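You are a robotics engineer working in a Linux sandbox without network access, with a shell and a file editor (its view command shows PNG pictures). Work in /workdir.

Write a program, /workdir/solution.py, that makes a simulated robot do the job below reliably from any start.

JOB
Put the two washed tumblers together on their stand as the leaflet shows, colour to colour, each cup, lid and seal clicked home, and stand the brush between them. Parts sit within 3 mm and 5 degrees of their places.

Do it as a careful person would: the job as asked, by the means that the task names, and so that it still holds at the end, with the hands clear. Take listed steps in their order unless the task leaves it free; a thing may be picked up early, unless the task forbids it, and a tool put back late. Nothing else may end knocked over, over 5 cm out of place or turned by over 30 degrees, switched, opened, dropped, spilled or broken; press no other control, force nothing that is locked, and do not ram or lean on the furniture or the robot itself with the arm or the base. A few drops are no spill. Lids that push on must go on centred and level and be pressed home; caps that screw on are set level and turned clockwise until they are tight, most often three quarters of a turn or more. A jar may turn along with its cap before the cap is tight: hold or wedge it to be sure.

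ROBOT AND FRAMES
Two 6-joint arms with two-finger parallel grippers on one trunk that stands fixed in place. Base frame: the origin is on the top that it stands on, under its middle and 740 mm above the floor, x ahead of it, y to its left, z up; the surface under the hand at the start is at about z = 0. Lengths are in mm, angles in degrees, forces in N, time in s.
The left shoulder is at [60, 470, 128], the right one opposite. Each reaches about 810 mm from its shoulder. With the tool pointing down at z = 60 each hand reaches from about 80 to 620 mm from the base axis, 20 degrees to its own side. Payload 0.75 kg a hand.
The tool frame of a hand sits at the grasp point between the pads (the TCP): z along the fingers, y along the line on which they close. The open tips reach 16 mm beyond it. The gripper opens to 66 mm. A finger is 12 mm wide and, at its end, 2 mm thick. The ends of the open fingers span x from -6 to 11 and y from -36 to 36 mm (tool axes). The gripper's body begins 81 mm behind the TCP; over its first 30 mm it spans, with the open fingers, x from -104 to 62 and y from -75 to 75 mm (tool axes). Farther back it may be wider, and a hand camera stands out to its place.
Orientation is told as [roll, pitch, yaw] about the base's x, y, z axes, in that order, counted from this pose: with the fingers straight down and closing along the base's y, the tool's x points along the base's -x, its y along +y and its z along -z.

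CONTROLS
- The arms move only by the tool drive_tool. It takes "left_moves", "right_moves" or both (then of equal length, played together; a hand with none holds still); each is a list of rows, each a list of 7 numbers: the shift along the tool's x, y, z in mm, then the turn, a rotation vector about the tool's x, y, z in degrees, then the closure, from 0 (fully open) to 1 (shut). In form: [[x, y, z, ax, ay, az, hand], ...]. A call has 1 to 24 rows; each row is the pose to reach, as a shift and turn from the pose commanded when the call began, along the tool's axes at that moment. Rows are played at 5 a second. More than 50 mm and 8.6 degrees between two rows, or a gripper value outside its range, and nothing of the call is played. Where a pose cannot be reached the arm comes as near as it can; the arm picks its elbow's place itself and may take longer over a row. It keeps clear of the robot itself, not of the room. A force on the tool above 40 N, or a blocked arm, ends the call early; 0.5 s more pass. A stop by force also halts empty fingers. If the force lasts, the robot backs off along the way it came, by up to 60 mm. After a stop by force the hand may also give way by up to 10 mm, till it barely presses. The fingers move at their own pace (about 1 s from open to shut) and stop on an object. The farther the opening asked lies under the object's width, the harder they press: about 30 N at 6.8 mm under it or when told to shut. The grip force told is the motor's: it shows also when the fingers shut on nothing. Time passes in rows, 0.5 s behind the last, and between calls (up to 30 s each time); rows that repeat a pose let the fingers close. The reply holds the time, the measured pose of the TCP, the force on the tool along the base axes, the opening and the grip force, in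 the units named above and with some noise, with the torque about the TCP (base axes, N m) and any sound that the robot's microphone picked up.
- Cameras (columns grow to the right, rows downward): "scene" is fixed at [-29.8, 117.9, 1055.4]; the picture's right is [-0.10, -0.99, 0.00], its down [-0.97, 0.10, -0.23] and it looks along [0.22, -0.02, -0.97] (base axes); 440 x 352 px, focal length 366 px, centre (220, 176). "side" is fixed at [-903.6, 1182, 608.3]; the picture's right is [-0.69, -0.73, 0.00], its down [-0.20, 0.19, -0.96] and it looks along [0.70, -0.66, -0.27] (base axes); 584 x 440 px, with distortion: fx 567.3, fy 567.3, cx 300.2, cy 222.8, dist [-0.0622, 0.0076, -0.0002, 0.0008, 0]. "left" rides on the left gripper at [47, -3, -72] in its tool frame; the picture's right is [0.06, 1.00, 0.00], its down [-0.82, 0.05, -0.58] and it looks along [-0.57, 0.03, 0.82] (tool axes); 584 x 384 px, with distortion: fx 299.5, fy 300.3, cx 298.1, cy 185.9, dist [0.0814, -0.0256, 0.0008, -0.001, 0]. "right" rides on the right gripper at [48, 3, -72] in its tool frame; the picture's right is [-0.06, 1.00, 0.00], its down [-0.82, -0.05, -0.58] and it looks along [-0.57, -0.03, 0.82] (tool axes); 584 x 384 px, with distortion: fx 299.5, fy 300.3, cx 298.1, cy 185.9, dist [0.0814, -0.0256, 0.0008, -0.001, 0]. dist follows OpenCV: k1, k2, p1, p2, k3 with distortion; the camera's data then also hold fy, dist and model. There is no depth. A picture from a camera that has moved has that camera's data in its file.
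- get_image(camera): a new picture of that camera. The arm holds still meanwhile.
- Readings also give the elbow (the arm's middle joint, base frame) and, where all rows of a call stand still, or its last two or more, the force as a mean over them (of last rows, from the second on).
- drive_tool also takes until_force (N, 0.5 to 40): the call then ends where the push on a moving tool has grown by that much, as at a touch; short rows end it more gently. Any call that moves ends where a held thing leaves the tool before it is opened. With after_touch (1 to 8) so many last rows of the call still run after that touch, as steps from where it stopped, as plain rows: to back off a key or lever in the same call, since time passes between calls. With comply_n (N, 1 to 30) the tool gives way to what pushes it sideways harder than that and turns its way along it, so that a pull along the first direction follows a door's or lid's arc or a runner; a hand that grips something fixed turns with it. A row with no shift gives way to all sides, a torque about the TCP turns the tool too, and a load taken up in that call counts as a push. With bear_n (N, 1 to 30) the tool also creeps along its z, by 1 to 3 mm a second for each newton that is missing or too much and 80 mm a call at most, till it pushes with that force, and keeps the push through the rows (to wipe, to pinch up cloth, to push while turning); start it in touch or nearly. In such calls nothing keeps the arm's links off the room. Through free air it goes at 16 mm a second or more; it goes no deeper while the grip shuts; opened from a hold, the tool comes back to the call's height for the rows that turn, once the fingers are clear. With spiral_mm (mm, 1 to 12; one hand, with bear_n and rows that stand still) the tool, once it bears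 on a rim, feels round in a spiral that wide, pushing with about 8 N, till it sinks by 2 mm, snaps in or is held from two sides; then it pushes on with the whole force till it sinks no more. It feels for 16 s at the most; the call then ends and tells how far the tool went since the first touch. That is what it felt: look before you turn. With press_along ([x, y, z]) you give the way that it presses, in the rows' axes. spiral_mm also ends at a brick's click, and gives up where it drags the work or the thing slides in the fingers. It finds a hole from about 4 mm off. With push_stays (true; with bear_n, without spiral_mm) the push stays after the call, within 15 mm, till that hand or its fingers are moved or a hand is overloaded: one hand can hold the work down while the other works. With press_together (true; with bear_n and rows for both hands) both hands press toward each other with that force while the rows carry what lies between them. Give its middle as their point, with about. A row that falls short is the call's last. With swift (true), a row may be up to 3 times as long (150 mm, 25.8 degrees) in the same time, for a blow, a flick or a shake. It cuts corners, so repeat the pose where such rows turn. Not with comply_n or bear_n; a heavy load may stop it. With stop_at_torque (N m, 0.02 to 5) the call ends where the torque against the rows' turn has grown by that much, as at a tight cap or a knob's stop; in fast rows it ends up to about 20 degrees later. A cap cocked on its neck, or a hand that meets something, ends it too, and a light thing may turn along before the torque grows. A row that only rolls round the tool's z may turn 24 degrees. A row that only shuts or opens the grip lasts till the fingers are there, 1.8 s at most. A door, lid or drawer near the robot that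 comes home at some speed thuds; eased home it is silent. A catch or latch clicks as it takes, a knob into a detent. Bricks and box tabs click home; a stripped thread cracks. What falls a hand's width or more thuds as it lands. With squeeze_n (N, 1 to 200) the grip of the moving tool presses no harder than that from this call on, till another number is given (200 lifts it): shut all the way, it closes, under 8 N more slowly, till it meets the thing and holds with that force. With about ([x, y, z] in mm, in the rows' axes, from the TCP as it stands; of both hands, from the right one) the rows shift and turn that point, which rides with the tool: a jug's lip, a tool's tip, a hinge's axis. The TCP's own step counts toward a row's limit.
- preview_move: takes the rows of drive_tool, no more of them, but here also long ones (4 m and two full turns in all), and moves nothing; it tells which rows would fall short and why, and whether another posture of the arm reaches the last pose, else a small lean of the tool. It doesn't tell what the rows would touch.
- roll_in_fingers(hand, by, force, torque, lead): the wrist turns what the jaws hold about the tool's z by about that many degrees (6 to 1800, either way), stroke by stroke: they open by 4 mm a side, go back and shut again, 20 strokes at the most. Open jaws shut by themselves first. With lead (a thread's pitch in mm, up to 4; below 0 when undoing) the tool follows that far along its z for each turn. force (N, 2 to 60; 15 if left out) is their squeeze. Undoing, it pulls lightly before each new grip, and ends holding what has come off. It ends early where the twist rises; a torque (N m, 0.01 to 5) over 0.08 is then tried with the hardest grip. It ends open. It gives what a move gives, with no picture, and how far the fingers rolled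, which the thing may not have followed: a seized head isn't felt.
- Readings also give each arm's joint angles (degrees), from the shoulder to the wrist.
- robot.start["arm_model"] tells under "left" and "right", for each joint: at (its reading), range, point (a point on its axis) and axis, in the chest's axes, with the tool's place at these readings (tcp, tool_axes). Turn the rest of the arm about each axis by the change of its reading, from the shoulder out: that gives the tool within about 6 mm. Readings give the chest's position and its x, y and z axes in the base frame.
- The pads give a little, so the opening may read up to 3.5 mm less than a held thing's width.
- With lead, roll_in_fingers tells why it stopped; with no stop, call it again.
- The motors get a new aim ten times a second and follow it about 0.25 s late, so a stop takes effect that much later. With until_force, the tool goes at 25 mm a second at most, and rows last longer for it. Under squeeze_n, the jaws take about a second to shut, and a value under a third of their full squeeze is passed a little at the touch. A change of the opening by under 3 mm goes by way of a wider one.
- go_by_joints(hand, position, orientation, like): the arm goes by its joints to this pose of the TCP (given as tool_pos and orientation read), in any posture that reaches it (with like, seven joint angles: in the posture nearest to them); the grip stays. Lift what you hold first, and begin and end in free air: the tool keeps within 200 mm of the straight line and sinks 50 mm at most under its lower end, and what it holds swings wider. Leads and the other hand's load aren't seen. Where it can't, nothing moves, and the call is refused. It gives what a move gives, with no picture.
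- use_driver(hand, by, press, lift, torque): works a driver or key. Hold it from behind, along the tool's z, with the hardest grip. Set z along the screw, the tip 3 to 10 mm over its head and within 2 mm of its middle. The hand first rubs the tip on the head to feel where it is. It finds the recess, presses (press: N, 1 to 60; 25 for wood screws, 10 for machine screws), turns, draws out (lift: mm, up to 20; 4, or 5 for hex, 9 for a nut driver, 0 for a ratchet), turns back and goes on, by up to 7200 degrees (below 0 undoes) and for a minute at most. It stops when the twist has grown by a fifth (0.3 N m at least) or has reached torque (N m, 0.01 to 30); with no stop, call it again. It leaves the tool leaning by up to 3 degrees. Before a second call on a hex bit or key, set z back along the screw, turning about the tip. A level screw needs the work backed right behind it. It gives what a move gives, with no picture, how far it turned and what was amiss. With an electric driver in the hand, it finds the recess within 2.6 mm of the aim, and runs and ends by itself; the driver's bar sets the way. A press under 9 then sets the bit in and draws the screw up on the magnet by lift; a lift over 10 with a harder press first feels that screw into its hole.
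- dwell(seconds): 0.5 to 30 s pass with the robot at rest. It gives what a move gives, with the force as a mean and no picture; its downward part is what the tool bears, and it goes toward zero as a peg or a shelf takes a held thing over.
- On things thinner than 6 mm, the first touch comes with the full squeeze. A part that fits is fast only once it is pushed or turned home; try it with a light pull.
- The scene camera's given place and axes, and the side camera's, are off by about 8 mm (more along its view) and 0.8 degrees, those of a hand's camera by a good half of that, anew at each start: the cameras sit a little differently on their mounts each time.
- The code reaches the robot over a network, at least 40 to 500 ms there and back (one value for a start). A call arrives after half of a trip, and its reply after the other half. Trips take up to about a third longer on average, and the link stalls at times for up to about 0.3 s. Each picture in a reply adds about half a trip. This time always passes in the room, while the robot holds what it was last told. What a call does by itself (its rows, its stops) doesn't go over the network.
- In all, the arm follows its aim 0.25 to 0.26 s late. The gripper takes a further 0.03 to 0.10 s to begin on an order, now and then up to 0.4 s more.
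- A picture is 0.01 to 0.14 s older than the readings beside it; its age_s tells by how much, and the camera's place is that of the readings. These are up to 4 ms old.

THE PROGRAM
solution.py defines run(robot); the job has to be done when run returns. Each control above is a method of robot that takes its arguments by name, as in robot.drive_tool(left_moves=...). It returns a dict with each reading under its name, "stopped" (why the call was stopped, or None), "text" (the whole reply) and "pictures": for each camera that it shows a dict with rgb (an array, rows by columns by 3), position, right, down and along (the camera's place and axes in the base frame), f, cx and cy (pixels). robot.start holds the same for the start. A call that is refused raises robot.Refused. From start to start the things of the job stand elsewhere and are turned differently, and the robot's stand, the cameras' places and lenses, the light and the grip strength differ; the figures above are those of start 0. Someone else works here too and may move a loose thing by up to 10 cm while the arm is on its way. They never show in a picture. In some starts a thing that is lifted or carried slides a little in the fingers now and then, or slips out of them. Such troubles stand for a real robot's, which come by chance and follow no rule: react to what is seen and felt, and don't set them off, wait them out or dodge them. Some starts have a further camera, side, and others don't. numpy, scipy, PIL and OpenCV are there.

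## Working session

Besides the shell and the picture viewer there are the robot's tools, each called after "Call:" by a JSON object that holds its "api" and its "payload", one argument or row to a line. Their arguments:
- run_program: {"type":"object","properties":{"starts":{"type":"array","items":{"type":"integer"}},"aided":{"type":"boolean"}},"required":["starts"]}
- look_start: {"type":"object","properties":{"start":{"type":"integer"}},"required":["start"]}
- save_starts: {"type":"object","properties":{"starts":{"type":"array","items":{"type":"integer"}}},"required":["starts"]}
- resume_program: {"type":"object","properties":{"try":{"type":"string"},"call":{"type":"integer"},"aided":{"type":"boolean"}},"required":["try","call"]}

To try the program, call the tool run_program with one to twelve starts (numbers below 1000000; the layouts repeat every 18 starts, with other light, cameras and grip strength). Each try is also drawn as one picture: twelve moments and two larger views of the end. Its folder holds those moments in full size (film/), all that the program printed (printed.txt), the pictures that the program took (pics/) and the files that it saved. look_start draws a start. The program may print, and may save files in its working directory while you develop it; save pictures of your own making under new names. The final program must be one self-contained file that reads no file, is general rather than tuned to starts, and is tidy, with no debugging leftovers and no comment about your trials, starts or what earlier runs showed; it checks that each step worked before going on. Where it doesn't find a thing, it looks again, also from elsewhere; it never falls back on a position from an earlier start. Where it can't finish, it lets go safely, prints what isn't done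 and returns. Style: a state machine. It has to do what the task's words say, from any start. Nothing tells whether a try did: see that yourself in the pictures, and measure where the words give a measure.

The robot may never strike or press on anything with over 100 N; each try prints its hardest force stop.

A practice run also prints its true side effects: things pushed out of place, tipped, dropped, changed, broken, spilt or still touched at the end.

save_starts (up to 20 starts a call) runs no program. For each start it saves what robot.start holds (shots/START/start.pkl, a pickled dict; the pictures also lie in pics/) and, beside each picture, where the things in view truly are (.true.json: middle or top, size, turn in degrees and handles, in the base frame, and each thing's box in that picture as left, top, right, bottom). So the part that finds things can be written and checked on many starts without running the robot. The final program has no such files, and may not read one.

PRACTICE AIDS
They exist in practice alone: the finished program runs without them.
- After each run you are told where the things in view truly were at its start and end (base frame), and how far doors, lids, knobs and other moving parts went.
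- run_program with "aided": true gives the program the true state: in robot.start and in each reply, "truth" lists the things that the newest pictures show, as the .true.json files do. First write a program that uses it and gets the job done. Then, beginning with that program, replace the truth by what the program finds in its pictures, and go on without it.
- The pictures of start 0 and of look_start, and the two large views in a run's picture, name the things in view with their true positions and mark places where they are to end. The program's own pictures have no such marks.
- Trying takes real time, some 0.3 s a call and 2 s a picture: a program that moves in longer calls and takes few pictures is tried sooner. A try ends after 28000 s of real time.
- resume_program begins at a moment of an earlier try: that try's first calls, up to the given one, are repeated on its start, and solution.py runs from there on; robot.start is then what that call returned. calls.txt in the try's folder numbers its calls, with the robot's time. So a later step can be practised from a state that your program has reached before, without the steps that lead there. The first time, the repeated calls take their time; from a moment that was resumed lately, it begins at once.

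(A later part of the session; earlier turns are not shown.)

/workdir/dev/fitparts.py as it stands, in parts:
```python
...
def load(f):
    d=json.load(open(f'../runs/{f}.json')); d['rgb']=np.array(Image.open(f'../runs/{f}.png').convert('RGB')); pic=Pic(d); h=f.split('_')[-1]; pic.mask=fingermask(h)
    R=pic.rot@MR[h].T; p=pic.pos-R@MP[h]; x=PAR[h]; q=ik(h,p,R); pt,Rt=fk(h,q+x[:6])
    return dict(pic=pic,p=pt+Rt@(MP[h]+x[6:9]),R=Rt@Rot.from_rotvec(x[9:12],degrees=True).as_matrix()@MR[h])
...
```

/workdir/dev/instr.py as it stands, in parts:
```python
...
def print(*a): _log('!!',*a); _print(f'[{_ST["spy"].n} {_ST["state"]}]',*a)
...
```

```bash
cd /workdir && cat src/e_arm.py && cat src/g_plan.py
```

```text
# -------------------------------------------------------------------- arms

PAD = np.array([3.4, 0, 11])        # where the fingers bear on a part, in their frame


class Trouble(Exception):
    """A step did not go as planned."""


class Link:
    """Passes calls on to the robot, hands the readings to the arms and keeps the sounds that were heard."""

    def __init__(self, robot):
        self.robot, self.arms, self.sounds = robot, {}, []

    def call(self, control, **arguments):
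        try:
            reply = getattr(self.robot, control)(**arguments)
        except self.robot.Refused as refusal:
            raise Trouble(f'{control} was refused: {refusal}') from refusal
        self.sounds += re.findall('snap|pop', str(reply.get('heard', '')))
        if control != 'get_image':
            stopped = reply['stopped'] or 'out of reach' in reply['text']
            for arm in self.arms.values():
                arm.read(reply)
                arm.aim_known &= not stopped
            if stopped:
                raise Trouble(reply['stopped'] or 'out of reach')
        return reply


class Arm:
    """One arm: its readings, the estimate of its true pose, and its motion."""
    OPEN = 66.
    # reading minus command after a joint has last moved down or up its scale, in degrees
    LAG = np.array([[.2, .5, .9, .25, .35, .2], [-.2, .1, 0., -.25, -.25, -.2]])
    SLACK = np.array([.06, .1, .06, .04, .04, .1])      # smaller turns are not worth making
    GIVE = np.array([.2, .125, .15, .6, .5, 1.])        # degrees per N m

    def __init__(self, link, side, belief):
        self.link, self.side = link, side
        self.closure, self.held = 0., None
        self.learned = np.zeros((2, 6))
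        self.read(link.robot.start)
        self.aim, self.aim_known = self.q - self.lag(self.q).mean(0), False
        data = link.robot.start['pictures'][side]
        self.lens, self.mount = Lens(data), inverse(forward(side, self.q)) @ camera_pose(data)
        self.flange = Flange(belief, side, self.q)
        self.camera = Node(belief, self.flange, self.mount, (3.2, 3.2, 5.5, .5, .5, .5))
        self.fingers = Thing(belief, 'fingers', '', finger_shape(self.OPEN))
        self.fingers.put(self.flange, self.flange.frame(), (.8, .3, .8, .3, .3, .3), self.flange.frame())

    def read(self, reply):
        def told(name):
            return reply[f'{self.side}_{name}']
        rotation = Rotation.from_euler('xyz', told('orientation'), degrees=True).as_matrix() @ FINGERS_DOWN
        self.q = np.delete(told('joint angles'), 2)
        self.q = self.sharpened(pose(told('tool_pos'), rotation))
        self.width, self.force = told('grip_width'), np.array(told('contact_force'))

    def sharpened(self, tool):
        """The joint readings, made to agree with the more finely told tool pose."""
        near, twists = forward(self.side, self.q, True)
        weight = np.r_[[.4] * 3, np.ones(3), [.2] * 6]
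        rows = np.vstack([adjoint(inverse(near)) @ twists, np.eye(6)]) * weight[:, None]
        wanted = np.r_[pose_step(inverse(near) @ tool), np.zeros(6)] * weight
        return self.q + np.linalg.lstsq(rows, wanted, rcond=None)[0]

    def frame(self, q=None):
        """Where the fingers truly are at these readings."""
        return self.flange.frame(self.q if q is None else q) @ self.fingers.local

    def solve(self, frame):
        """The readings at which the fingers truly are at the frame, or None."""
        q = self.flange.readings_for(frame @ inverse(self.fingers.local))
        return q if joint_margin(q) > 0 else None

    def camera_at(self, frame):
        return frame @ inverse(self.fingers.local) @ self.camera.local

    def blocks(self, frame, width=None):
        return [apply(frame, block) for block in hand_blocks(self.width if width is None else width)]

    def body(self, q, width=OPEN, load=None):
        """Points on the hand, its load and the forearm at readings q, and the berth that each should keep."""
        frame, (points, berth) = self.frame(q), hand_points(round(width))
        load = np.zeros((0, 3)) if load is None else load
        forearm = np.linspace(apply(frame, (0, 0, -200)), elbow_at(self.side, q), 7)
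        return (np.vstack([apply(frame, np.vstack([points, load])), forearm]),
                np.r_[berth, np.zeros(len(load)), np.full(len(forearm), 45)])

    def lag(self, q):
        lag = self.LAG + self.learned
        lag[0, 1] += 1.4 * joint_load(self.side, q)[1]
        return lag

    def send(self, aims, **options):
        """Plays joint commands as rows."""
        for first in range(0, len(aims), 24):
            some, base = aims[first:first + 24], inverse(forward(self.side, self.aim))
            rows = [[*pose_step(base @ forward(self.side, aim)).tolist(), self.closure] for aim in some]
            self.link.call('drive_tool', **{self.side + '_moves': rows}, **options)
            self.aim = some[-1]

    def anchor(self):
        """Makes the robot's commanded pose known again, after the start or a stop."""
        if not self.aim_known:
            self.aim = self.q - self.lag(self.q).mean(0)
            tool = forward(self.side, self.aim)
            angles = Rotation.from_matrix(tool[:3, :3] @ FINGERS_DOWN).as_euler('xyz', degrees=True)
            self.link.call('go_by_joints', hand=self.side, position=tool[:3, 3].tolist(),
                           orientation=angles.tolist(), like=np.insert(self.q, 2, 0).tolist())
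            self.aim_known = True

    def rows_along(self, aims, pace, ease):
        """Spaces commands along a chain of joint commands: fast in the middle, slow at the ends."""
        steps = [pose_step(inverse(forward(self.side, a)) @ forward(self.side, b)) for a, b in zip(aims, aims[1:])]
        travelled = np.cumsum([0] + [max(np.linalg.norm(s[:3]), 5.8 * np.linalg.norm(s[3:]), 1e-3) for s in steps])
        marks = [0.]
        while marks[-1] < travelled[-1]:
            marks.append(marks[-1] + min(ease, pace, max(12., .6 * (travelled[-1] - marks[-1]))))
            ease *= 2.2
        marks = travelled[-1] * (1 - np.array(marks[-2::-1]) / marks[-1])
        return list(np.array([np.interp(marks, travelled, joint) for joint in np.transpose(aims)]).T)

    def move(self, *legs, pace=42., ease=8., learn=True):
        """Goes along chains of joint readings, leading each joint by the lag of the way it turns."""
        self.anchor()
        start, q, aim, rows = self.q, self.q, self.aim, []
        way = np.full(6, -1)
        for leg in legs:
            aims = [aim]
            aim = np.r_[q[0] - self.lag(q)[:, 0].mean(), aim[1:]]
            for goal in leg:
                pieces = int(np.abs(goal - q).max() / 3) + 1
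                turning = np.abs(goal - q) > self.SLACK
                way = np.where(turning, goal > q, way)
                for share in np.arange(1, pieces + 1) / pieces:
                    between = q + (goal - q) * share
                    aim = np.where(turning, between - self.lag(between)[way, range(6)], aim)
                    aims.append(aim)
                q = np.where(turning, goal, q)
            rows += self.rows_along(aims, pace, ease)
        self.send(rows)
        for joint in np.flatnonzero((np.abs(self.q - start) > .1) & (way >= 0) & learn):
            self.learned[way[joint], joint] += .6 * np.clip(self.q[joint] - q[joint], -.6, .6)

    def straight(self, goal, start=None):
        """Joint readings along the straight line to the goal, or None if some are out of reach."""
        start = self.frame() if start is None else start
        step = pose_step(inverse(start) @ goal)
        pieces = int(max(np.linalg.norm(step[:3]), 4 * np.linalg.norm(step[3:])) / 15) + 1
        chain = [self.solve(start @ step_pose(step * i / pieces)) for i in range(1, pieces + 1)]
        return None if any(q is None for q in chain) else chain

    def glide(self, goal, pace=20., ease=3., learn=True):
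        chain = self.straight(goal)
        if chain is None:
            raise Trouble(f'the {self.side} hand cannot reach its goal')
        self.move(chain, pace=pace, ease=ease, learn=learn)

    def creep(self, point, target):
        """Brings a point that rides on the fingers to a target near by.

        The arm only sinks, and the wrist does the sideways part: the big joints stick when they turn back.
        """
        off = target - apply(self.frame(), point)
        q = self.solve(raised(self.frame(), min(off[2], 0)))
        if q is None:
            raise Trouble(f'the {self.side} hand cannot reach its goal')
        if np.hypot(*off[:2]) > .4:
            q[3:5] += np.clip(np.linalg.lstsq(self.twists(target)[:2, 3:5], off[:2], rcond=.15)[0], -1, 1)
        self.move([q], pace=10., ease=4., learn=False)

    def settle(self, goal, point, tolerance):
        """Comes to rest with a point that rides on the fingers over its place in the goal."""
        self.glide(goal)
        for _ in range(4):
            off = apply(goal, point) - apply(self.frame(), point)
            if np.hypot(*off[:2]) > 3.5 or off[2] > 2.5:
                self.glide(raised(goal, 7 * (off[2] > 2.5)))
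            elif np.hypot(*off[:2]) > tolerance or off[2] < -1.5:
                self.creep(point, apply(goal, point))
            else:
                break

    def twists(self, point):
        """How a point on the hand moves and turns per degree of each joint."""
        return adjoint(pose(-point)) @ forward(self.side, self.q + self.flange.offsets(self.q), True)[1]

    def push(self, rest, force):
        """Commands the soft joints so far beyond the rest command that the fingers bear down with a force."""
        lever = self.twists(apply(self.frame(), PAD))[2]
        self.send([rest - self.GIVE * np.degrees(force * lever) / 1000])

    def relax(self):
        """Takes all load off what the fingers touch."""
        self.anchor()
        self.send(self.rows_along([self.aim, self.q - self.lag(self.q).mean(0)], 25., 25.))

    def set_fingers(self, width, squeeze=200.):
        self.anchor()
        self.closure = float(np.clip(1 - width / self.OPEN, 0, 1))
        self.send([self.aim] * 2, squeeze_n=squeeze)


# ---------------------------------------------------------------- planning

@dataclass
class Handling:
    """How a kind of part is taken and where it goes."""
    support: str        # the kind that it goes into
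    seat: float         # its height on that support
    entry: float        # how deep it goes in
    tips: float         # height of the fingertips on the part
    width: float        # its width there
    opening: float
    play: float         # how far it may sit off its place
    press: float = 0.   # force that makes it click, if it clicks


HANDLING = {
    'boot': Handling('stand', 0., 12.4, 17., 59., 66., .55),
    'cup': Handling('boot', 4.3, 25.7, 84., 58., 66., .6, 21.),
    'lid': Handling('cup', 96.35, 8.65, 9., 59., 66., .9, 27.),
    'seal': Handling('lid', 14.05, 7.85, 11., 27., 46., .6, 18.),
    'straw': Handling('seal', -106.4, 125.4, 150., 8., 28., 1.),
    'brush': Handling('stand', 0., 45.8, 152., 8., 28., 1.),
}
HOVER = 22.                         # gap over a part or a seat at which the hand looks once more
FIXED = [(0, 0, 45, 1000)] + [(*at[:2], 85, 170) for at in SHOULDER.values()]       # mast and arm bases
WALL = 720.


def grip_frame(part, heading, lean):
    """The fingers' frame in the part's own frame."""
    drop = 4.8 * np.cos(np.radians(lean)) + 5 * abs(np.sin(np.radians(lean)))
    return pose(UP * (HANDLING[part.kind].tips + drop), leaning(heading, lean)) @ pose(-PAD)


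def upright(frame):
    return frame[2, 2] > .8


def awkwardness(q):
    return np.inf if q is None else 40 / (joint_margin(q) + 2) + abs(q[3]) / 40 + abs(q[5]) / 60


@dataclass
class Plan:
    cost: float
    arm: Arm
    lean: float
    pick_heading: float
    end_over: bool          # a straw is taken by its other end
    spot: np.ndarray = None     # the part's pose on the table, if it is to be set down there first


class Room:
    """The things as upright cylinders, for keeping a hand and its load clear of them."""

    def __init__(self, scene, without=(), other=None):
        rows = list(FIXED)
        for thing in scene.things:
            if not thing.known or thing in without or any(thing.rests_on(arm.fingers) for arm in scene.arms.values()):
                continue
            frame, shape = thing.frame(), thing.shape
            if thing.kind == 'stand':
                rows += [(*apply(frame, (x, 0, 0))[:2], 48, BOARD_TOP + 12.4) for x in (-56, 0, 56)]
                rows.append((*apply(frame, TUBE_AT)[:2], 10.2, shape.height))
            elif frame[2, 2] > .98:
                rows.append((*thing.middle()[:2], shape.radius + 2 * (thing.parent is None), frame[2, 3] + shape.height))
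            else:
                axis = apply(frame, np.outer(np.linspace(0, shape.height, int(shape.height / 20) + 2), UP))
                rows += [(x, y, max(shape.radius, 15), z + shape.radius) for x, y, z in axis]
        self.cylinders, self.leaflet = np.array(rows, float), scene.leaflet
        self.capsules = [] if other is None else self.arm_capsules(*other)

    @staticmethod
    def arm_capsules(arm, q):
        frame, elbow = arm.frame(q), elbow_at(arm.side, q)
        wrist = apply(frame, (0, 0, -200))
        hand = [((0, 0, -200), (0, 0, -20), 50), ((0, -50, -85), (0, 50, -85), 45), ((40, 0, -90), (-80, 0, -105), 42)]
        return [(SHOULDER[arm.side], elbow, 55), (elbow, wrist, 55)] + [(*apply(frame, (a, b)), r) for a, b, r in hand]

    def distance(self, points):
        middle = points.mean(0)
        reach = np.linalg.norm(points - middle, axis=1).max() + 50
        x, y, radius, top = self.cylinders[np.hypot(*(self.cylinders[:, :2] - middle[:2]).T) - self.cylinders[:, 2] < reach].T
        beside, above = np.hypot(points[:, :1] - x, points[:, 1:2] - y) - radius, points[:, 2:] - top
        gaps = np.where((beside > 0) & (above > 0), np.hypot(beside, above), np.maximum(beside, above))
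        gaps = [gaps.min(1, initial=200), points[:, 2], WALL - points[:, 0]]
        if self.leaflet.frame is not None:
            gaps.append(self.leaflet.distance(points))
        return np.min(gaps + [self.from_arm(points)], 0)

    def from_arm(self, points):
        gaps = np.full(len(points), 200.)
        for a, b, radius in self.capsules:
            along = np.clip((points - a) @ (b - a) / ((b - a) @ (b - a)), 0, 1)
            gaps = np.minimum(gaps, np.linalg.norm(points - a - along[:, None] * (b - a), axis=1) - radius - 15)
        return gaps

    def gaps(self, arm, q, width, load=None):
        """Spare room of the arm at readings q: of the fingertips and load, and of all the rest."""
        points, berth = arm.body(q, width, load)
        spare = self.distance(points) - berth
        return spare[berth < 2].min(), spare[berth >= 2].min()


class Planner:
    def __init__(self, scene):
        self.scene = scene

    def support(self, part):
        kind = HANDLING[part.kind].support
        return self.scene.stand if kind == 'stand' else self.scene.parts[kind, part.colour]

    def seat(self, part):
        """Where the part belongs."""
        at = {'boot': RING_AT.get(part.colour), 'brush': TUBE_AT}.get(part.kind, UP * HANDLING[part.kind].seat)
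        frame = self.support(part).frame()
        if part.kind == 'straw':
            return pose(apply(frame, UP * 10) + at - UP * 10)
        return pose(apply(frame, at))

    def seated(self, part):
        return part.known and part.parent is self.support(part)

    def pick_frame(self, part, heading, lean, end_over):
        """The fingers' frame on the part. The heading of a lying part counts from straight down."""
        frame = self.seat(part) if self.seated(part) else part.frame()
        axis = frame[:3, 2] * (-1 if end_over else 1)
        rotation = turn(2, bearing(axis)) @ turn(1, angle_between(axis, UP)) @ turn(2, -bearing(axis) * upright(frame))
        hand = pose(apply(frame, part.shape.middle), rotation) @ pose(-part.shape.middle) @ grip_frame(part, heading, lean)
        return raised(hand, max(0, 1.5 - apply(hand, hand_blocks(0)[0][:4])[:, 2].min()))

    @staticmethod
    def cheapest(room, arm, options, rise, width):
        """Of (key, hand frame) options, the handiest that has room there and on the way up: its cost and key."""
        ranked = []
        for key, frame in options:
            low = arm.solve(raised(frame, -3))
            high = None if low is None else arm.solve(raised(frame, rise))
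            if high is not None:
                ranked.append(((awkwardness(low) + awkwardness(high)) / 2, key, frame, high))
        best = np.inf, None
        for cost, key, frame, high in sorted(ranked, key=lambda option: option[0]):
            if cost >= best[0]:
                break
            tips, body = room.gaps(arm, arm.solve(frame), width)
            if tips > -1 and body > 0 and min(room.gaps(arm, high, width)) > 3:
                best = min(best, (cost + 30 / (min(body, 25) + 3) - 1, key))
        return best

    def best_pick(self, room, arm, part, lean):
        if upright(part.frame()):
            keys = [(heading, False) for heading in range(-180, 180, 15)]
        else:
            keys = [(0 if lean > 0 else 180, end_over) for end_over in {False, part.kind == 'straw'}]
        options = [(key, self.pick_frame(part, key[0], lean, key[1])) for key in keys]
        return self.cheapest(room, arm, options, self.pick_rise(part), HANDLING[part.kind].opening)

    def stack(self, part):
        """The part and what sits on it, but for a straw that stands out of it."""
        return [thing for thing in self.scene.things if thing is part or thing.rests_on(part) and thing.kind not in RODS]

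    def pick_rise(self, part):
        """How far the hand rises from its grip to be clear of the part."""
        if not upright(part.frame()):
            return HOVER + 8 + part.shape.radius
        top = max(thing.frame()[2, 3] + thing.shape.height for thing in self.stack(part))
        return HOVER + top - part.frame()[2, 3] - HANDLING[part.kind].tips

    def best_place(self, room, arm, part, lean, seat, entry):
        options = [(heading, seat @ grip_frame(part, heading, lean)) for heading in range(-180, 180, 15)]
        return self.cheapest(room, arm, options, entry + HOVER, HANDLING[part.kind].opening)

    @staticmethod
    def leans(part, standing):
        """The leans to hold a part at, with their costs."""
        if standing and part.kind not in RODS:
            return [(lean, (lean / 18) ** 2) for lean in (-20, -10, 0, 10, 20, 28, 35, 42)]
        return [(lean, (lean < 0) + abs(abs(lean) - 55) / 25) for lean in (-90, -70, -55, -40, 40, 55, 70, 80, 90, 100)]

    def picks(self, room, part):
        """The ways to take the part, as plans that do not yet bring it anywhere."""
        found = [(cost, arm, lean, self.best_pick(room, arm, part, lean)) for arm in self.scene.arms.values()
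                 for lean, cost in self.leans(part, upright(part.frame()))]
        return [Plan(cost + pick[0], arm, lean, *pick[1]) for cost, arm, lean, pick in found if pick[1] is not None]

    def regrip(self, part, handy):
        """The best way to take hold of a part in its seat, preferably with the arm that is at hand."""
        plans = self.picks(Room(self.scene, self.stack(part)), part)
        return min(plans, key=lambda plan: plan.cost - 4 * (plan.arm is handy), default=None)

    def plan(self, part):
        """The best way to get the part to its seat: at once, or by way of a spot where it is taken anew."""
        room = Room(self.scene, [part])
        place = functools.cache(lambda arm, lean: self.best_place(room, arm, part, lean, self.seat(part),
                                                                  HANDLING[part.kind].entry))
        picks = self.picks(room, part)
        plans = [replace(pick, cost=pick.cost + place(pick.arm, pick.lean)[0]) for pick in picks]
        if min((plan.cost for plan in plans), default=np.inf) > 18 and part.kind not in RODS:
            for taker in self.scene.arms.values():
                onward, lean = min((cost + place(taker, lean)[0], lean) for lean, cost in self.leans(part, True))
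                givers = [pick for pick in picks if pick.arm is not taker or not upright(part.frame())]
                if np.isfinite(onward) and givers:
                    plans += self.relays(room, part, sorted(givers, key=lambda pick: pick.cost)[:4], taker, lean, onward)
        return min((plan for plan in plans if np.isfinite(plan.cost)), key=lambda plan: plan.cost, default=None)

    def relays(self, room, part, picks, taker, lean, onward):
        """Plans that set the part down on a free spot from which the taker can fetch it."""
        spots = np.mgrid[140:501:20, -560:561:20, :1].reshape(3, -1).T
        bare = Room(self.scene, [part])
        bare.cylinders[:, 3] = 1000
        free = np.minimum(bare.distance(spots + UP * 200) - part.shape.radius, 30)
        strain = np.max([np.abs(np.linalg.norm(spots - SHOULDER[arm.side], axis=1) - 400) for arm in (picks[0].arm, taker)], 0)
        plans = []
        for spot in [pose(spots[i]) for i in np.argsort(strain - 4 * free) if free[i] > 15][:14]:
            taken = self.best_place(room, taker, part, lean, spot, 15)[0]
            for pick in picks if np.isfinite(taken) and len(plans) < 8 else ():
                given = self.best_place(room, pick.arm, part, pick.lean, spot, 15)[0]
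                if np.isfinite(given):
                    plans.append(replace(pick, cost=4 + pick.cost + onward + (given + taken) / 2, spot=spot))
        return plans

    def watch_post(self, arm, target, watched, busy=()):
        """The route to where the arm best sees the (thing, frame) pairs, clear of the other's busy poses."""
        scene, other = self.scene, self.scene.other(arm)
        rooms = [Room(scene, other=(other, q)) for q in (other.q, *busy)]
        ranked = [(np.linalg.norm(arm.camera.frame()[:3, 3] - target) / 100 - .5, arm.q)]
        for swing in (0, -20, 20, -40, 40):
            heading = bearing(target - SHOULDER[arm.side]) + swing
            for distance in (230, 290, 360, 440):
                for slope, aside in ((20, 30), (32, 28), (45, 20), (60, 17)):
                    eye = target - turn(2, heading) @ turn(1, slope) @ [distance, 0, 0]
                    q = arm.solve(pose(eye, leaning(heading, 90 - slope - aside)) @ pose(-arm.camera.local[:3, 3]))
                    if q is not None:
                        ranked.append((distance / 100 + awkwardness(q) / 10 + abs(slope - 32) / 60, q))
        best = np.inf, None
        for cost, q in sorted(ranked, key=lambda option: option[0]):
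            if cost >= best[0]:
                break
            if min(min(room.gaps(arm, q, arm.width)) for room in rooms) > 30:
                view = scene.view(arm, arm.frame(q), other.frame(busy[-1]) if busy else None)
                cost += 5 * (1 - np.mean([view.edges(thing, frame)[3] for thing, frame in watched]))
                legs = None if cost >= best[0] else [] if q is arm.q else self.route(arm, q)
                if legs is not None:
                    best = cost, legs
        return best[1]

    def route(self, arm, goal, thorough=False):
        """Legs of joint readings that take the arm and its load clear of everything to the goal, or None."""
        room = Room(self.scene, other=(self.scene.other(arm), self.scene.other(arm).q))
        load = None
        if arm.held:
            shape = arm.held.shape
            axis = np.outer(np.linspace(0, shape.height, 14), UP)
            load = apply(arm.held.local, np.vstack([shape.hull, axis]))
        loose = [thing.shape.height for thing in self.scene.things if thing.parent is None and thing.kind not in RODS]
        floor = 0 if arm.held else max(loose) + 20

        def spare(q):
            return np.array([min(room.gaps(arm, q, arm.width, load)), arm.frame(q)[2, 3] - 16])

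        ends = [(arm.frame(q)[:3, 3], spare(q)) for q in (arm.q, goal)]

        def free(q):
            at = arm.frame(q)[:3, 3]
            near_ends = [had - 4 + np.hypot(*(at - end)[:2]) * np.array([.25, .8]) for end, had in ends]
            return (spare(q) >= np.min([[22, floor]] + near_ends, 0)).all()

        def exits(q):
            frame = arm.frame(q)
            inward = unit((SHOULDER[arm.side] - frame[:3, 3]) * [1, 1, 0])
            return [arm.solve(pose(UP * up + inward * back) @ frame)
                    for up, back in ((35, 0), (70, 0), (70, 40), (110, 0), (110, 80), (160, 0), (160, 120), (230, 160))]

        stops, random = [arm.q, goal], np.random.default_rng(0)
        detours = [arm.q + (goal - arm.q) * share + random.normal(size=6) * [20, 15, 20, 20, 25, 20] - [0, 10, 0, 0, 0, 0]
                   for share in random.uniform(-.3, 1.3, 60).clip(0, 1)]
        for more in (exits(arm.q) + exits(goal), detours)[:2 if thorough else 1]:
            stops += [q for q in more if joint_margin(q) > 0 and free(q)]
            way = shortest_way(np.array(stops), free)
            if way:
                return [[q] for q in way]
        return None


def shortest_way(stops, free):
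    """The joint readings to go by from the first stop to the second, with all between them free, or None."""
    length = np.abs((stops[:, None] - stops) * [8, 8, 6, 3, 3, 2]).max(2)
    cost, checked = length + 60, np.zeros(length.shape, bool)
    while True:
        before, way = dijkstra(cost, indices=0, return_predecessors=True)[1], [1]
        while way[-1] > 0:
            way.append(before[way[-1]])
        if way[-1] < 0:
            return None
        for a, b in zip(way, way[1:]):
            shares = sorted(np.linspace(0, 1, int(length[a, b] / 18) + 3)[1:-1], key=lambda share: abs(share - .5))
            if not checked[a, b] and not all(free(stops[a] + (stops[b] - stops[a]) * share) for share in shares):
                cost[a, b] = cost[b, a] = 0
                break
            checked[a, b] = checked[b, a] = True
        else:
            return list(stops[way[-2::-1]])
```

```bash
cd /workdir && awk '/aim teal lid/{f=1} /prepare orange lid/{f=0} f' runs/022_start17/log.txt | cut -c1-150 | awk '/^      #/{n++; if(n>22 && ($0 !~ /SNAP/) && (n%4!=0)) next} {print}' | grep -v "prepare\|  \[.*grasp" | head -120
```

```text
  [151 t196] aim teal lid 
    look 40 right 0.3s sta:85[-4,0,5] tboo:62[-4,1,-1] oboo:63[-4,0,0] tcup:76[-4,1,-1] ocup:73[-4,0,0] tlid:71[-4,0,1] olid:83[-5,-1,0] tsea:62[-3,2,
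    look 41 left 0.3s sta:73[-5,0,5] tboo:92[-4,1,-1] oboo:95[-4,0,0] tcup:66[-4,1,-1] tlid:97[-4,1,1] olid:84[-5,-2,0] osea:93[-6,-1,0] tstr:95[-9,0,
      #154 t198 l z148.3 F[0.0, -1.1, 0.4] w57.1 true [305, -9, 135] t1 rel [-1, 1, 11]  
    look 42 right 0.3s sta:88[-5,0,5] tboo:63[-4,1,-1] oboo:67[-4,0,0] tcup:75[-4,1,-1] ocup:73[-4,0,0] tlid:72[-4,0,1] olid:85[-5,-2,0] tsea:60[-3,2,
    look 43 left 0.3s sta:73[-5,0,5] tboo:92[-4,1,0] oboo:97[-4,0,0] tcup:63[-4,1,-1] tlid:97[-4,1,1] olid:87[-5,-2,0] osea:98[-6,-1,0] ostr:96[-7,-1,
      #157 t200 l z144.9 F[4.0, -5.8, 0.1] w57.1 true [306, -10, 132] t1 rel [0, 0, 8]  
      #158 t201 l z160.1 F[-0.7, 0.6, -1.7] w57.1 true [306, -10, 147] t0 rel [0, 0, 23]  
      #159 t202 l z145.7 F[2.7, -6.2, 0.8] w57.1 true [306, -10, 132] t1 rel [0, 0, 8]  
  [159 t202] insert teal lid est [-0.61  0.05 10.41] axis [-0.08 -0.19] true [0, 0, 8]
      #160 t203 l z142.3 F[0.4, -1.4, -1.3] w57.1 true [306, -9, 129] t0 rel [0, 1, 5]  
      #161 t204 l z140.0 F[2.8, -4.4, 0.9] w57.1 true [306, -9, 127] t0 rel [0, 1, 3]  
      #162 t205 l z137.8 F[1.8, -5.0, -0.1] w57.1 true [306, -10, 125] t0 rel [0, 0, 1]  
      #163 t206 l z137.7 F[1.9, -4.1, 3.8] w57.1 true [306, -10, 125] t0 rel [0, 0, 1]  
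      #164 t206 l z137.6 F[2.6, -5.2, 6.4] w57.1 true [306, -10, 124] t0 rel [0, 0, 0]  
      #165 t207 l z137.7 F[1.7, -4.1, 5.1] w57.1 true [306, -10, 124] t0 rel [0, 0, 0]  
      #166 t208 l z137.7 F[-1.0, 0.3, 3.6] w57.1 true [306, -9, 125] t0 rel [0, 1, 1]  
      #167 t209 l z137.6 F[1.3, -4.0, 8.7] w57.1 true [306, -10, 124] t0 rel [0, 0, 0]  
      #168 t210 l z137.6 F[-0.7, -0.7, 5.9] w57.1 true [305, -9, 124] t0 rel [-1, 1, 0]  
      #169 t210 l z137.5 F[-1.1, 3.2, 7.0] w57.1 true [306, -9, 124] t0 rel [0, 1, 0]  
      #170 t211 l z137.4 F[0.7, -1.5, 12.8] w57.1 true [306, -10, 124] t0 rel [0, 0, 0]  
      #171 t212 l z137.4 F[-1.5, 2.5, 11.2] w57.1 true [306, -9, 124] t0 rel [0, 1, 0]  
      #172 t213 l z137.4 F[1.8, -4.2, 17.6] w57.1 true [306, -9, 124] t0 rel [0, 1, 0]  
  [172 t213] release teal lid est [-0.64 -0.18  2.01] axis [-0.28  0.3 ] true [0, 1, 0]
      #173 t214 l z138.6 F[-1.7, 2.3, -2.2] w57.1 true [306, -9, 125] t0  
      #174 t215 l z138.9 F[-1.0, 2.6, -1.5] w66.1 true [306, -10, 124] t0  
      #175 t216 l z170.9 F[-2.8, 4.6, -1.7] w66.1 true [306, -10, 124] t0  
  [175 t216] check teal lid 
    look 44 right 0.3s sta:88[-4,0,5] tboo:60[-4,1,0] oboo:63[-4,0,0] tcup:94[-4,1,-1] ocup:73[-4,0,0] tlid:78[-4,2,-1] olid:89[-5,-2,0] tsea:64[-3,2,
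    look 45 left 0.3s sta:75[-4,0,5] tboo:92[-4,1,0] oboo:87[-4,0,0] tcup:62[-4,1,0] ocup:89[-4,0,0] tlid:86[-4,1,0] olid:90[-5,-2,0] osea:86[-6,-1,0]
  [177 t216] choose teal lid true [0, 0, 0] home False doubted []
  [177 t216] approach teal lid left lean 10 cost 2 spot None
    look 46 left 0.3s sta:72[-4,0,5] oboo:86[-4,0,0] tcup:85[-5,1,0] ocup:88[-4,0,0] tlid:89[-5,1,0] olid:88[-5,-2,0] osea:88[-6,-1,0] tstr:92[-9,-1,1
      #180 t220 l z156.5 F[2.3, -5.6, 0.3] w66.1 true [306, -10, 124] t0  
      #181 t222 l z141.8 F[2.2, -5.0, 1.1] w66.1 true [306, -10, 124] t0  
      #183 t224 l z138.5 F[1.5, -1.5, 0.6] w57.4 true [306, -9, 124] t0  
  [183 t224] tighten teal lid pad off [-0.17  0.42 -0.08]
      #187 t227 l z138.7 F[1.9, -2.4, 3.7] w57.4 true [306, -9, 125] t0  
      #191 t230 l z138.6 F[1.7, -2.9, 9.5] w57.4 true [305, -8, 125] t0  
      #195 t234 l z174.0 F[-1.2, 4.0, -1.7] w66.1 true [306, -9, 124] t0  
  [195 t234] choose teal lid true [0, 0, 0] home False doubted []
  [195 t234] approach teal lid left lean 10 cost 2 spot None
    look 47 left 0.3s sta:70[-5,0,5] oboo:84[-4,0,0] tcup:74[-5,1,0] ocup:92[-4,0,0] tlid:89[-5,0,0] olid:88[-5,-2,0] osea:93[-6,-1,0] tstr:88[-9,-1,1
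  [200 t239] tighten teal lid pad off [-0.32  0.52 -0.84]
      #201 t240 l z137.9 F[-0.1, -0.3, 7.2] w57.4 true [306, -10, 124] t0  
      #205 t243 l z137.7 F[0.7, -2.4, 14.6] w57.4 true [306, -10, 124] t0  
      #209 t246 l z137.5 F[1.2, -1.7, 19.7] w57.4 true [306, -9, 124] t0  
  [212 t250] choose teal lid true [0, 0, 0] home False doubted []
  [212 t250] approach teal lid left lean 10 cost 2 spot None
    look 48 left 0.3s sta:64[-5,0,5] oboo:86[-4,0,0] tcup:79[-5,1,0] ocup:88[-4,0,0] tlid:92[-5,0,0] olid:89[-5,-2,0] osea:93[-6,-1,0] tstr:92[-9,-1,1
      #215 t253 l z159.5 F[2.0, -5.0, 0.8] w66.1 true [306, -9, 124] t0  
  [218 t257] tighten teal lid pad off [-0.39  0.52 -2.41]
      #219 t258 l z136.3 F[1.0, -0.5, 4.9] w57.4 true [306, -9, 124] t0  
      #223 t261 l z136.2 F[0.1, 1.9, 12.1] w57.4 true [306, -9, 124] t0  
      #227 t264 l z135.9 F[0.9, 0.3, 20.0] w57.4 true [306, -9, 124] t0  
  [230 t268] choose teal lid true [0, 0, 0] home False doubted []
  [230 t268] approach teal lid left lean 10 cost 2 spot None
    look 49 left 0.3s sta:69[-5,0,5] oboo:87[-4,0,0] tcup:74[-5,1,0] ocup:91[-4,0,0] tlid:88[-5,0,0] olid:94[-5,-2,0] osea:90[-6,-1,0] tstr:92[-9,-1,1
      #233 t270 l z161.3 F[1.9, -3.7, 1.8] w66.1 true [306, -9, 124] t0  
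      #237 t274 l z134.9 F[0.8, -0.8, 1.0] w66.1 true [306, -9, 124] t0  
  [240 t278] tighten teal lid pad off [-0.71  0.74  0.98]
      #241 t279 l z140.0 F[0.7, -3.4, -0.2] w57.1 true [305, -9, 125] t0  
      #245 t282 l z139.7 F[1.1, -1.5, 3.0] w57.1 true [305, -8, 124] t0  
      #249 t286 l z139.4 F[3.0, -4.2, 11.4] w57.1 true [305, -8, 124] t0  
  [252 t289] choose teal lid true [0, 0, 0] home False doubted []
  [252 t289] approach teal lid left lean 10 cost 2 spot None
    look 50 left 0.3s sta:72[-4,0,5] oboo:84[-4,0,0] tcup:84[-5,1,0] ocup:90[-4,0,0] tlid:91[-4,1,0] olid:85[-5,-2,0] osea:88[-6,-1,0] tstr:92[-9,-1,1
      #255 t292 l z158.2 F[2.2, -4.3, 0.6] w66.1 true [305, -9, 124] t0  
  [257 t295] tighten teal lid pad off [-1.32  0.9  -0.03]
      #259 t296 l z139.0 F[3.0, -3.9, 3.9] w57.1 true [304, -9, 125] t0  
      #263 t300 l z139.1 F[1.8, -3.6, 6.4] w57.1 true [304, -8, 125] t0  
      #267 t303 l z139.1 F[2.0, -3.3, 1.5] w57.1 true [304, -8, 125] t0  
  [269 t305] choose teal lid true [0, 0, 0] home False doubted []
  [269 t305] approach teal lid left lean 10 cost 2 spot None
    look 51 left 0.3s sta:75[-4,0,6] oboo:81[-4,0,0] tcup:74[-5,1,0] ocup:91[-4,0,0] tlid:90[-4,1,0] olid:86[-5,-2,0] osea:95[-6,-1,-1] tstr:92[-9,-1,
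      #273 t310 l z170.6 F[0.5, 0.0, -1.2] w66.1 true [305, -9, 124] t0  
      #277 t314 l z135.2 F[0.3, -1.3, 1.3] w66.1 true [305, -9, 124] t0  
  [280 t318] tighten teal lid pad off [-0.04  0.07 -2.26]
      #281 t319 l z136.7 F[-0.7, -1.1, 7.1] w57.4 true [305, -9, 124] t0  
      #285 t322 l z136.5 F[0.6, -1.2, 14.7] w57.4 true [305, -9, 124] t0  
      #289 t325 l z136.3 F[-0.1, -0.5, 20.3] w57.4 true [305, -9, 124] t0  
  [292 t329] choose teal lid true [0, 0, 0] home False doubted []
  [292 t329] approach teal lid left lean 10 cost 2 spot None
    look 52 left 0.3s sta:73[-4,0,6] oboo:86[-4,0,0] tcup:55[-4,-1,0] ocup:88[-4,0,0] tlid:91[-4,1,0] olid:85[-5,-2,0] osea:93[-6,-1,-1] tstr:92[-8,-1
      #295 t332 l z157.1 F[0.8, -0.6, 1.8] w66.1 true [305, -9, 124] t0  
  [297 t334] tighten teal lid pad off [-0.51 -0.33 -0.11]
      #299 t336 l z138.9 F[1.0, 0.6, 8.3] w57.1 true [305, -9, 125] t0  
      #303 t339 l z138.7 F[-1.2, 1.5, 15.2] w57.1 true [305, -9, 124] t0  
      #307 t343 l z138.9 F[-0.6, 2.0, 0.9] w57.1 true [305, -9, 125] t0  
  [309 t345] choose teal lid true [0, 0, 0] home False doubted []
  [309 t345] approach teal lid left lean 10 cost 2 spot None
    look 53 left 0.3s sta:76[-4,0,6] oboo:88[-4,0,0] tcup:58[-4,-1,0] ocup:94[-4,0,0] tlid:90[-4,1,0] olid:90[-5,-2,0] osea:88[-6,-1,-1] tstr:92[-8,-1
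      #313 t349 l z156.6 F[1.9, -5.5, 1.3] w66.1 true [305, -9, 124] t0  
  [315 t352] tighten teal lid pad off [-0.24  0.33 -1.04]
      #317 t354 l z138.0 F[-0.1, -0.9, 11.6] w57.4 true [305, -9, 124] t0  
      #321 t357 l z137.9 F[1.0, 0.2, 14.5] w57.4 true [305, -9, 124] t0  
      #325 t360 l z138.3 F[-1.7, 2.5, -3.2] w57.4 true [305, -9, 125] t0  
      #326 t362 l z139.7 F[-1.2, 3.0, -1.6] w66.1 true [305, -9, 124] t0  SNAP
  [327 t363] choose teal lid true [0, 0, 0] home True doubted []
```

```bash
cd /workdir && for s in 6 7 9; do echo == $s; awk '/insert .* lid/{f=1} /prepare .* seal/{f=0} f' runs/022_start$s/log.txt | grep -n "insert\|release\|tighten\|SNAP\|choose" | cut -c1-170; done; python3 - <<'EOF'
import pickle
L=pickle.load(open('/workdir/runs/022_start17/log.pkl','rb'))
r=L[-1][3]; print(r.keys())
for n,k,kw,r in L[::-1]:
    if 'truth' in r:
        t=r['truth']; print(type(t)); print((t['things'] if isinstance(t,dict) else t)[:2]); break
EOF
```

```text
== 6
1:  [151 t236] insert teal lid est [-0.39 -0.06 12.22] axis [-0.24  0.04] true [0, 0, 11]
10:      #160 t245 l z139.2 F[1.4, -3.2, 13.2] w57.2 true [282, -112, 123] t0 rel [0, 0, 0]  SNAP, POP
11:  [160 t245] release teal lid est [-0.44  1.07 -0.56] axis [-0.73  0.49] true [0, 0, 0]
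18:  [165 t249] choose teal lid true [0, 0, -1] home True doubted ['teal cup']
33:  [177 t268] tighten teal cup pad off [-0.03  0.37 -1.14]
34:      #178 t269 l z114.4 F[-1.5, 1.9, 1.6] w57.2 true [282, -112, 69] t1  SNAP
38:  [181 t273] choose teal cup true [0, 0, 0] home True doubted []
58:  [199 t307] insert orange lid est [ 0.44  0.09 13.53] axis [-0.39 -0.1 ] true [0, 0, 12]
71:  [211 t319] release orange lid est [-0.62 -0.18  1.43] axis [-0.64 -1.12] true [0, -1, 1]
78:  [216 t323] choose orange lid true [0, 0, 0] home False doubted []
86:  [222 t336] tighten orange lid pad off [-0.01 -0.58  0.6 ]
97:      #233 t348 r z137.8 F[0.1, 2.2, 0.2] w65.9 true [295, -2, 124] t0  SNAP
99:  [234 t349] choose orange lid true [0, 0, 0] home True doubted []
== 7
1:  [174 t239] insert teal lid est [-0.17  0.39 12.93] axis [ 0.06 -0.2 ] true [0, 1, 12]
14:  [186 t249] release teal lid est [0.39 0.45 2.75] axis [-0.47 -0.69] true [0, 0, 2]
21:  [191 t253] choose teal lid true [0, 0, 0] home False doubted []
29:  [197 t264] tighten teal lid pad off [ 0.16 -0.29 -1.3 ]
42:  [209 t275] choose teal lid true [0, 0, 0] home False doubted []
52:  [216 t283] tighten teal lid pad off [-1.44 -1.66 -0.37]
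65:  [228 t293] choose teal lid true [1, 0, 0] home False doubted []
74:  [234 t300] tighten teal lid pad off [ 0.37 -0.31 -1.41]
87:  [246 t310] choose teal lid true [0, 1, 0] home False doubted []
96:  [252 t316] tighten teal lid pad off [-0.23 -0.65 -1.18]
107:      #263 t325 r z133.2 F[0.9, -0.9, -0.7] w66.0 true [295, -62, 124] t0  SNAP
109:  [264 t327] choose teal lid true [0, 0, 0] home True doubted []
127:  [278 t348] insert orange lid est [ 0.07  0.23 12.09] axis [-0.33  0.14] true [0, 0, 12]
135:      #286 t355 r z135.6 F[-1.7, -2.5, 17.2] w57.6 true [290, -171, 123] t0 rel [0, 0, -1]  SNAP
136:  [286 t355] release orange lid est [ 0.44  1.24 -0.33] axis [-0.86 -0.71] true [0, 0, -1]
143:  [291 t359] choose orange lid true [0, 0, -1] home True doubted []
== 9
1:  [159 t221] insert teal lid est [-0.6  -0.11 11.06] axis [-0.06 -0.08] true [-1, 0, 10]
9:      #167 t228 l z141.4 F[-0.5, 0.4, 8.2] w57.5 true [344, -27, 123] t0 rel [0, 1, 0]  SNAP, POP
10:  [167 t228] release teal lid est [-0.46  0.56  0.16] axis [-0.57  0.65] true [0, 1, 0]
17:  [172 t232] choose teal lid true [0, 0, -1] home True doubted ['teal cup']
25:  [178 t243] tighten teal cup pad off [-0.35 -0.19  0.08]
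28:      #181 t246 l z120.5 F[3.5, -5.0, 2.5] w56.7 true [344, -28, 69] t0  SNAP
32:  [184 t250] choose teal cup true [0, 0, 0] home True doubted []
51:  [200 t278] insert orange lid est [ 0.1  -0.26 13.51] axis [-0.02 -0.12] true [0, -1, 12]
65:  [213 t289] release orange lid est [0.46 0.95 1.74] axis [-0.29 -0.44] true [-1, 0, 1]
72:  [218 t293] choose orange lid true [-1, 0, 0] home False doubted []
81:  [225 t306] tighten orange lid pad off [-0.42 -0.18 -0.38]
92:      #236 t316 r z139.8 F[1.0, -0.2, 0.1] w65.9 true [372, -135, 124] t0  SNAP
94:  [237 t317] choose orange lid true [0, 0, 0] home True doubted []
dict_keys(['stopped', 'text', 'clock', 'left_tool_pos', 'left_orientation', 'left_contact_force', 'left_ft_torque', 'left_grip_width', 'left_gripper_force', 'left_joint angles', 'left_elbow', 'right_tool_pos', 'right_orientation', 'right_contact_force', 'right_ft_torque', 'right_grip_width', 'right_gripper_force', 'right_joint angles', 'right_elbow', "right joints allow a turn about the tool's z of", 'chest position', 'chest axes', 'truth'])
<class 'list'>
[{'name': 'tumbler stand', 'centre': [361.0, -6.0, 29.0], 'size': [200.0, 96.0, 57.0], 'yaw': -2.0, 'tilt': 0, 'foot_top_z': [0.0, 57.0]}, {'name': 'teal silicone boot', 'centre': [305.0, -9.0, 27.0], 'size': [59.0, 59.0, 30.0], 'yaw': 148.0, 'tilt': 0, 'foot_top_z': [12.0, 42.0]}]
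```

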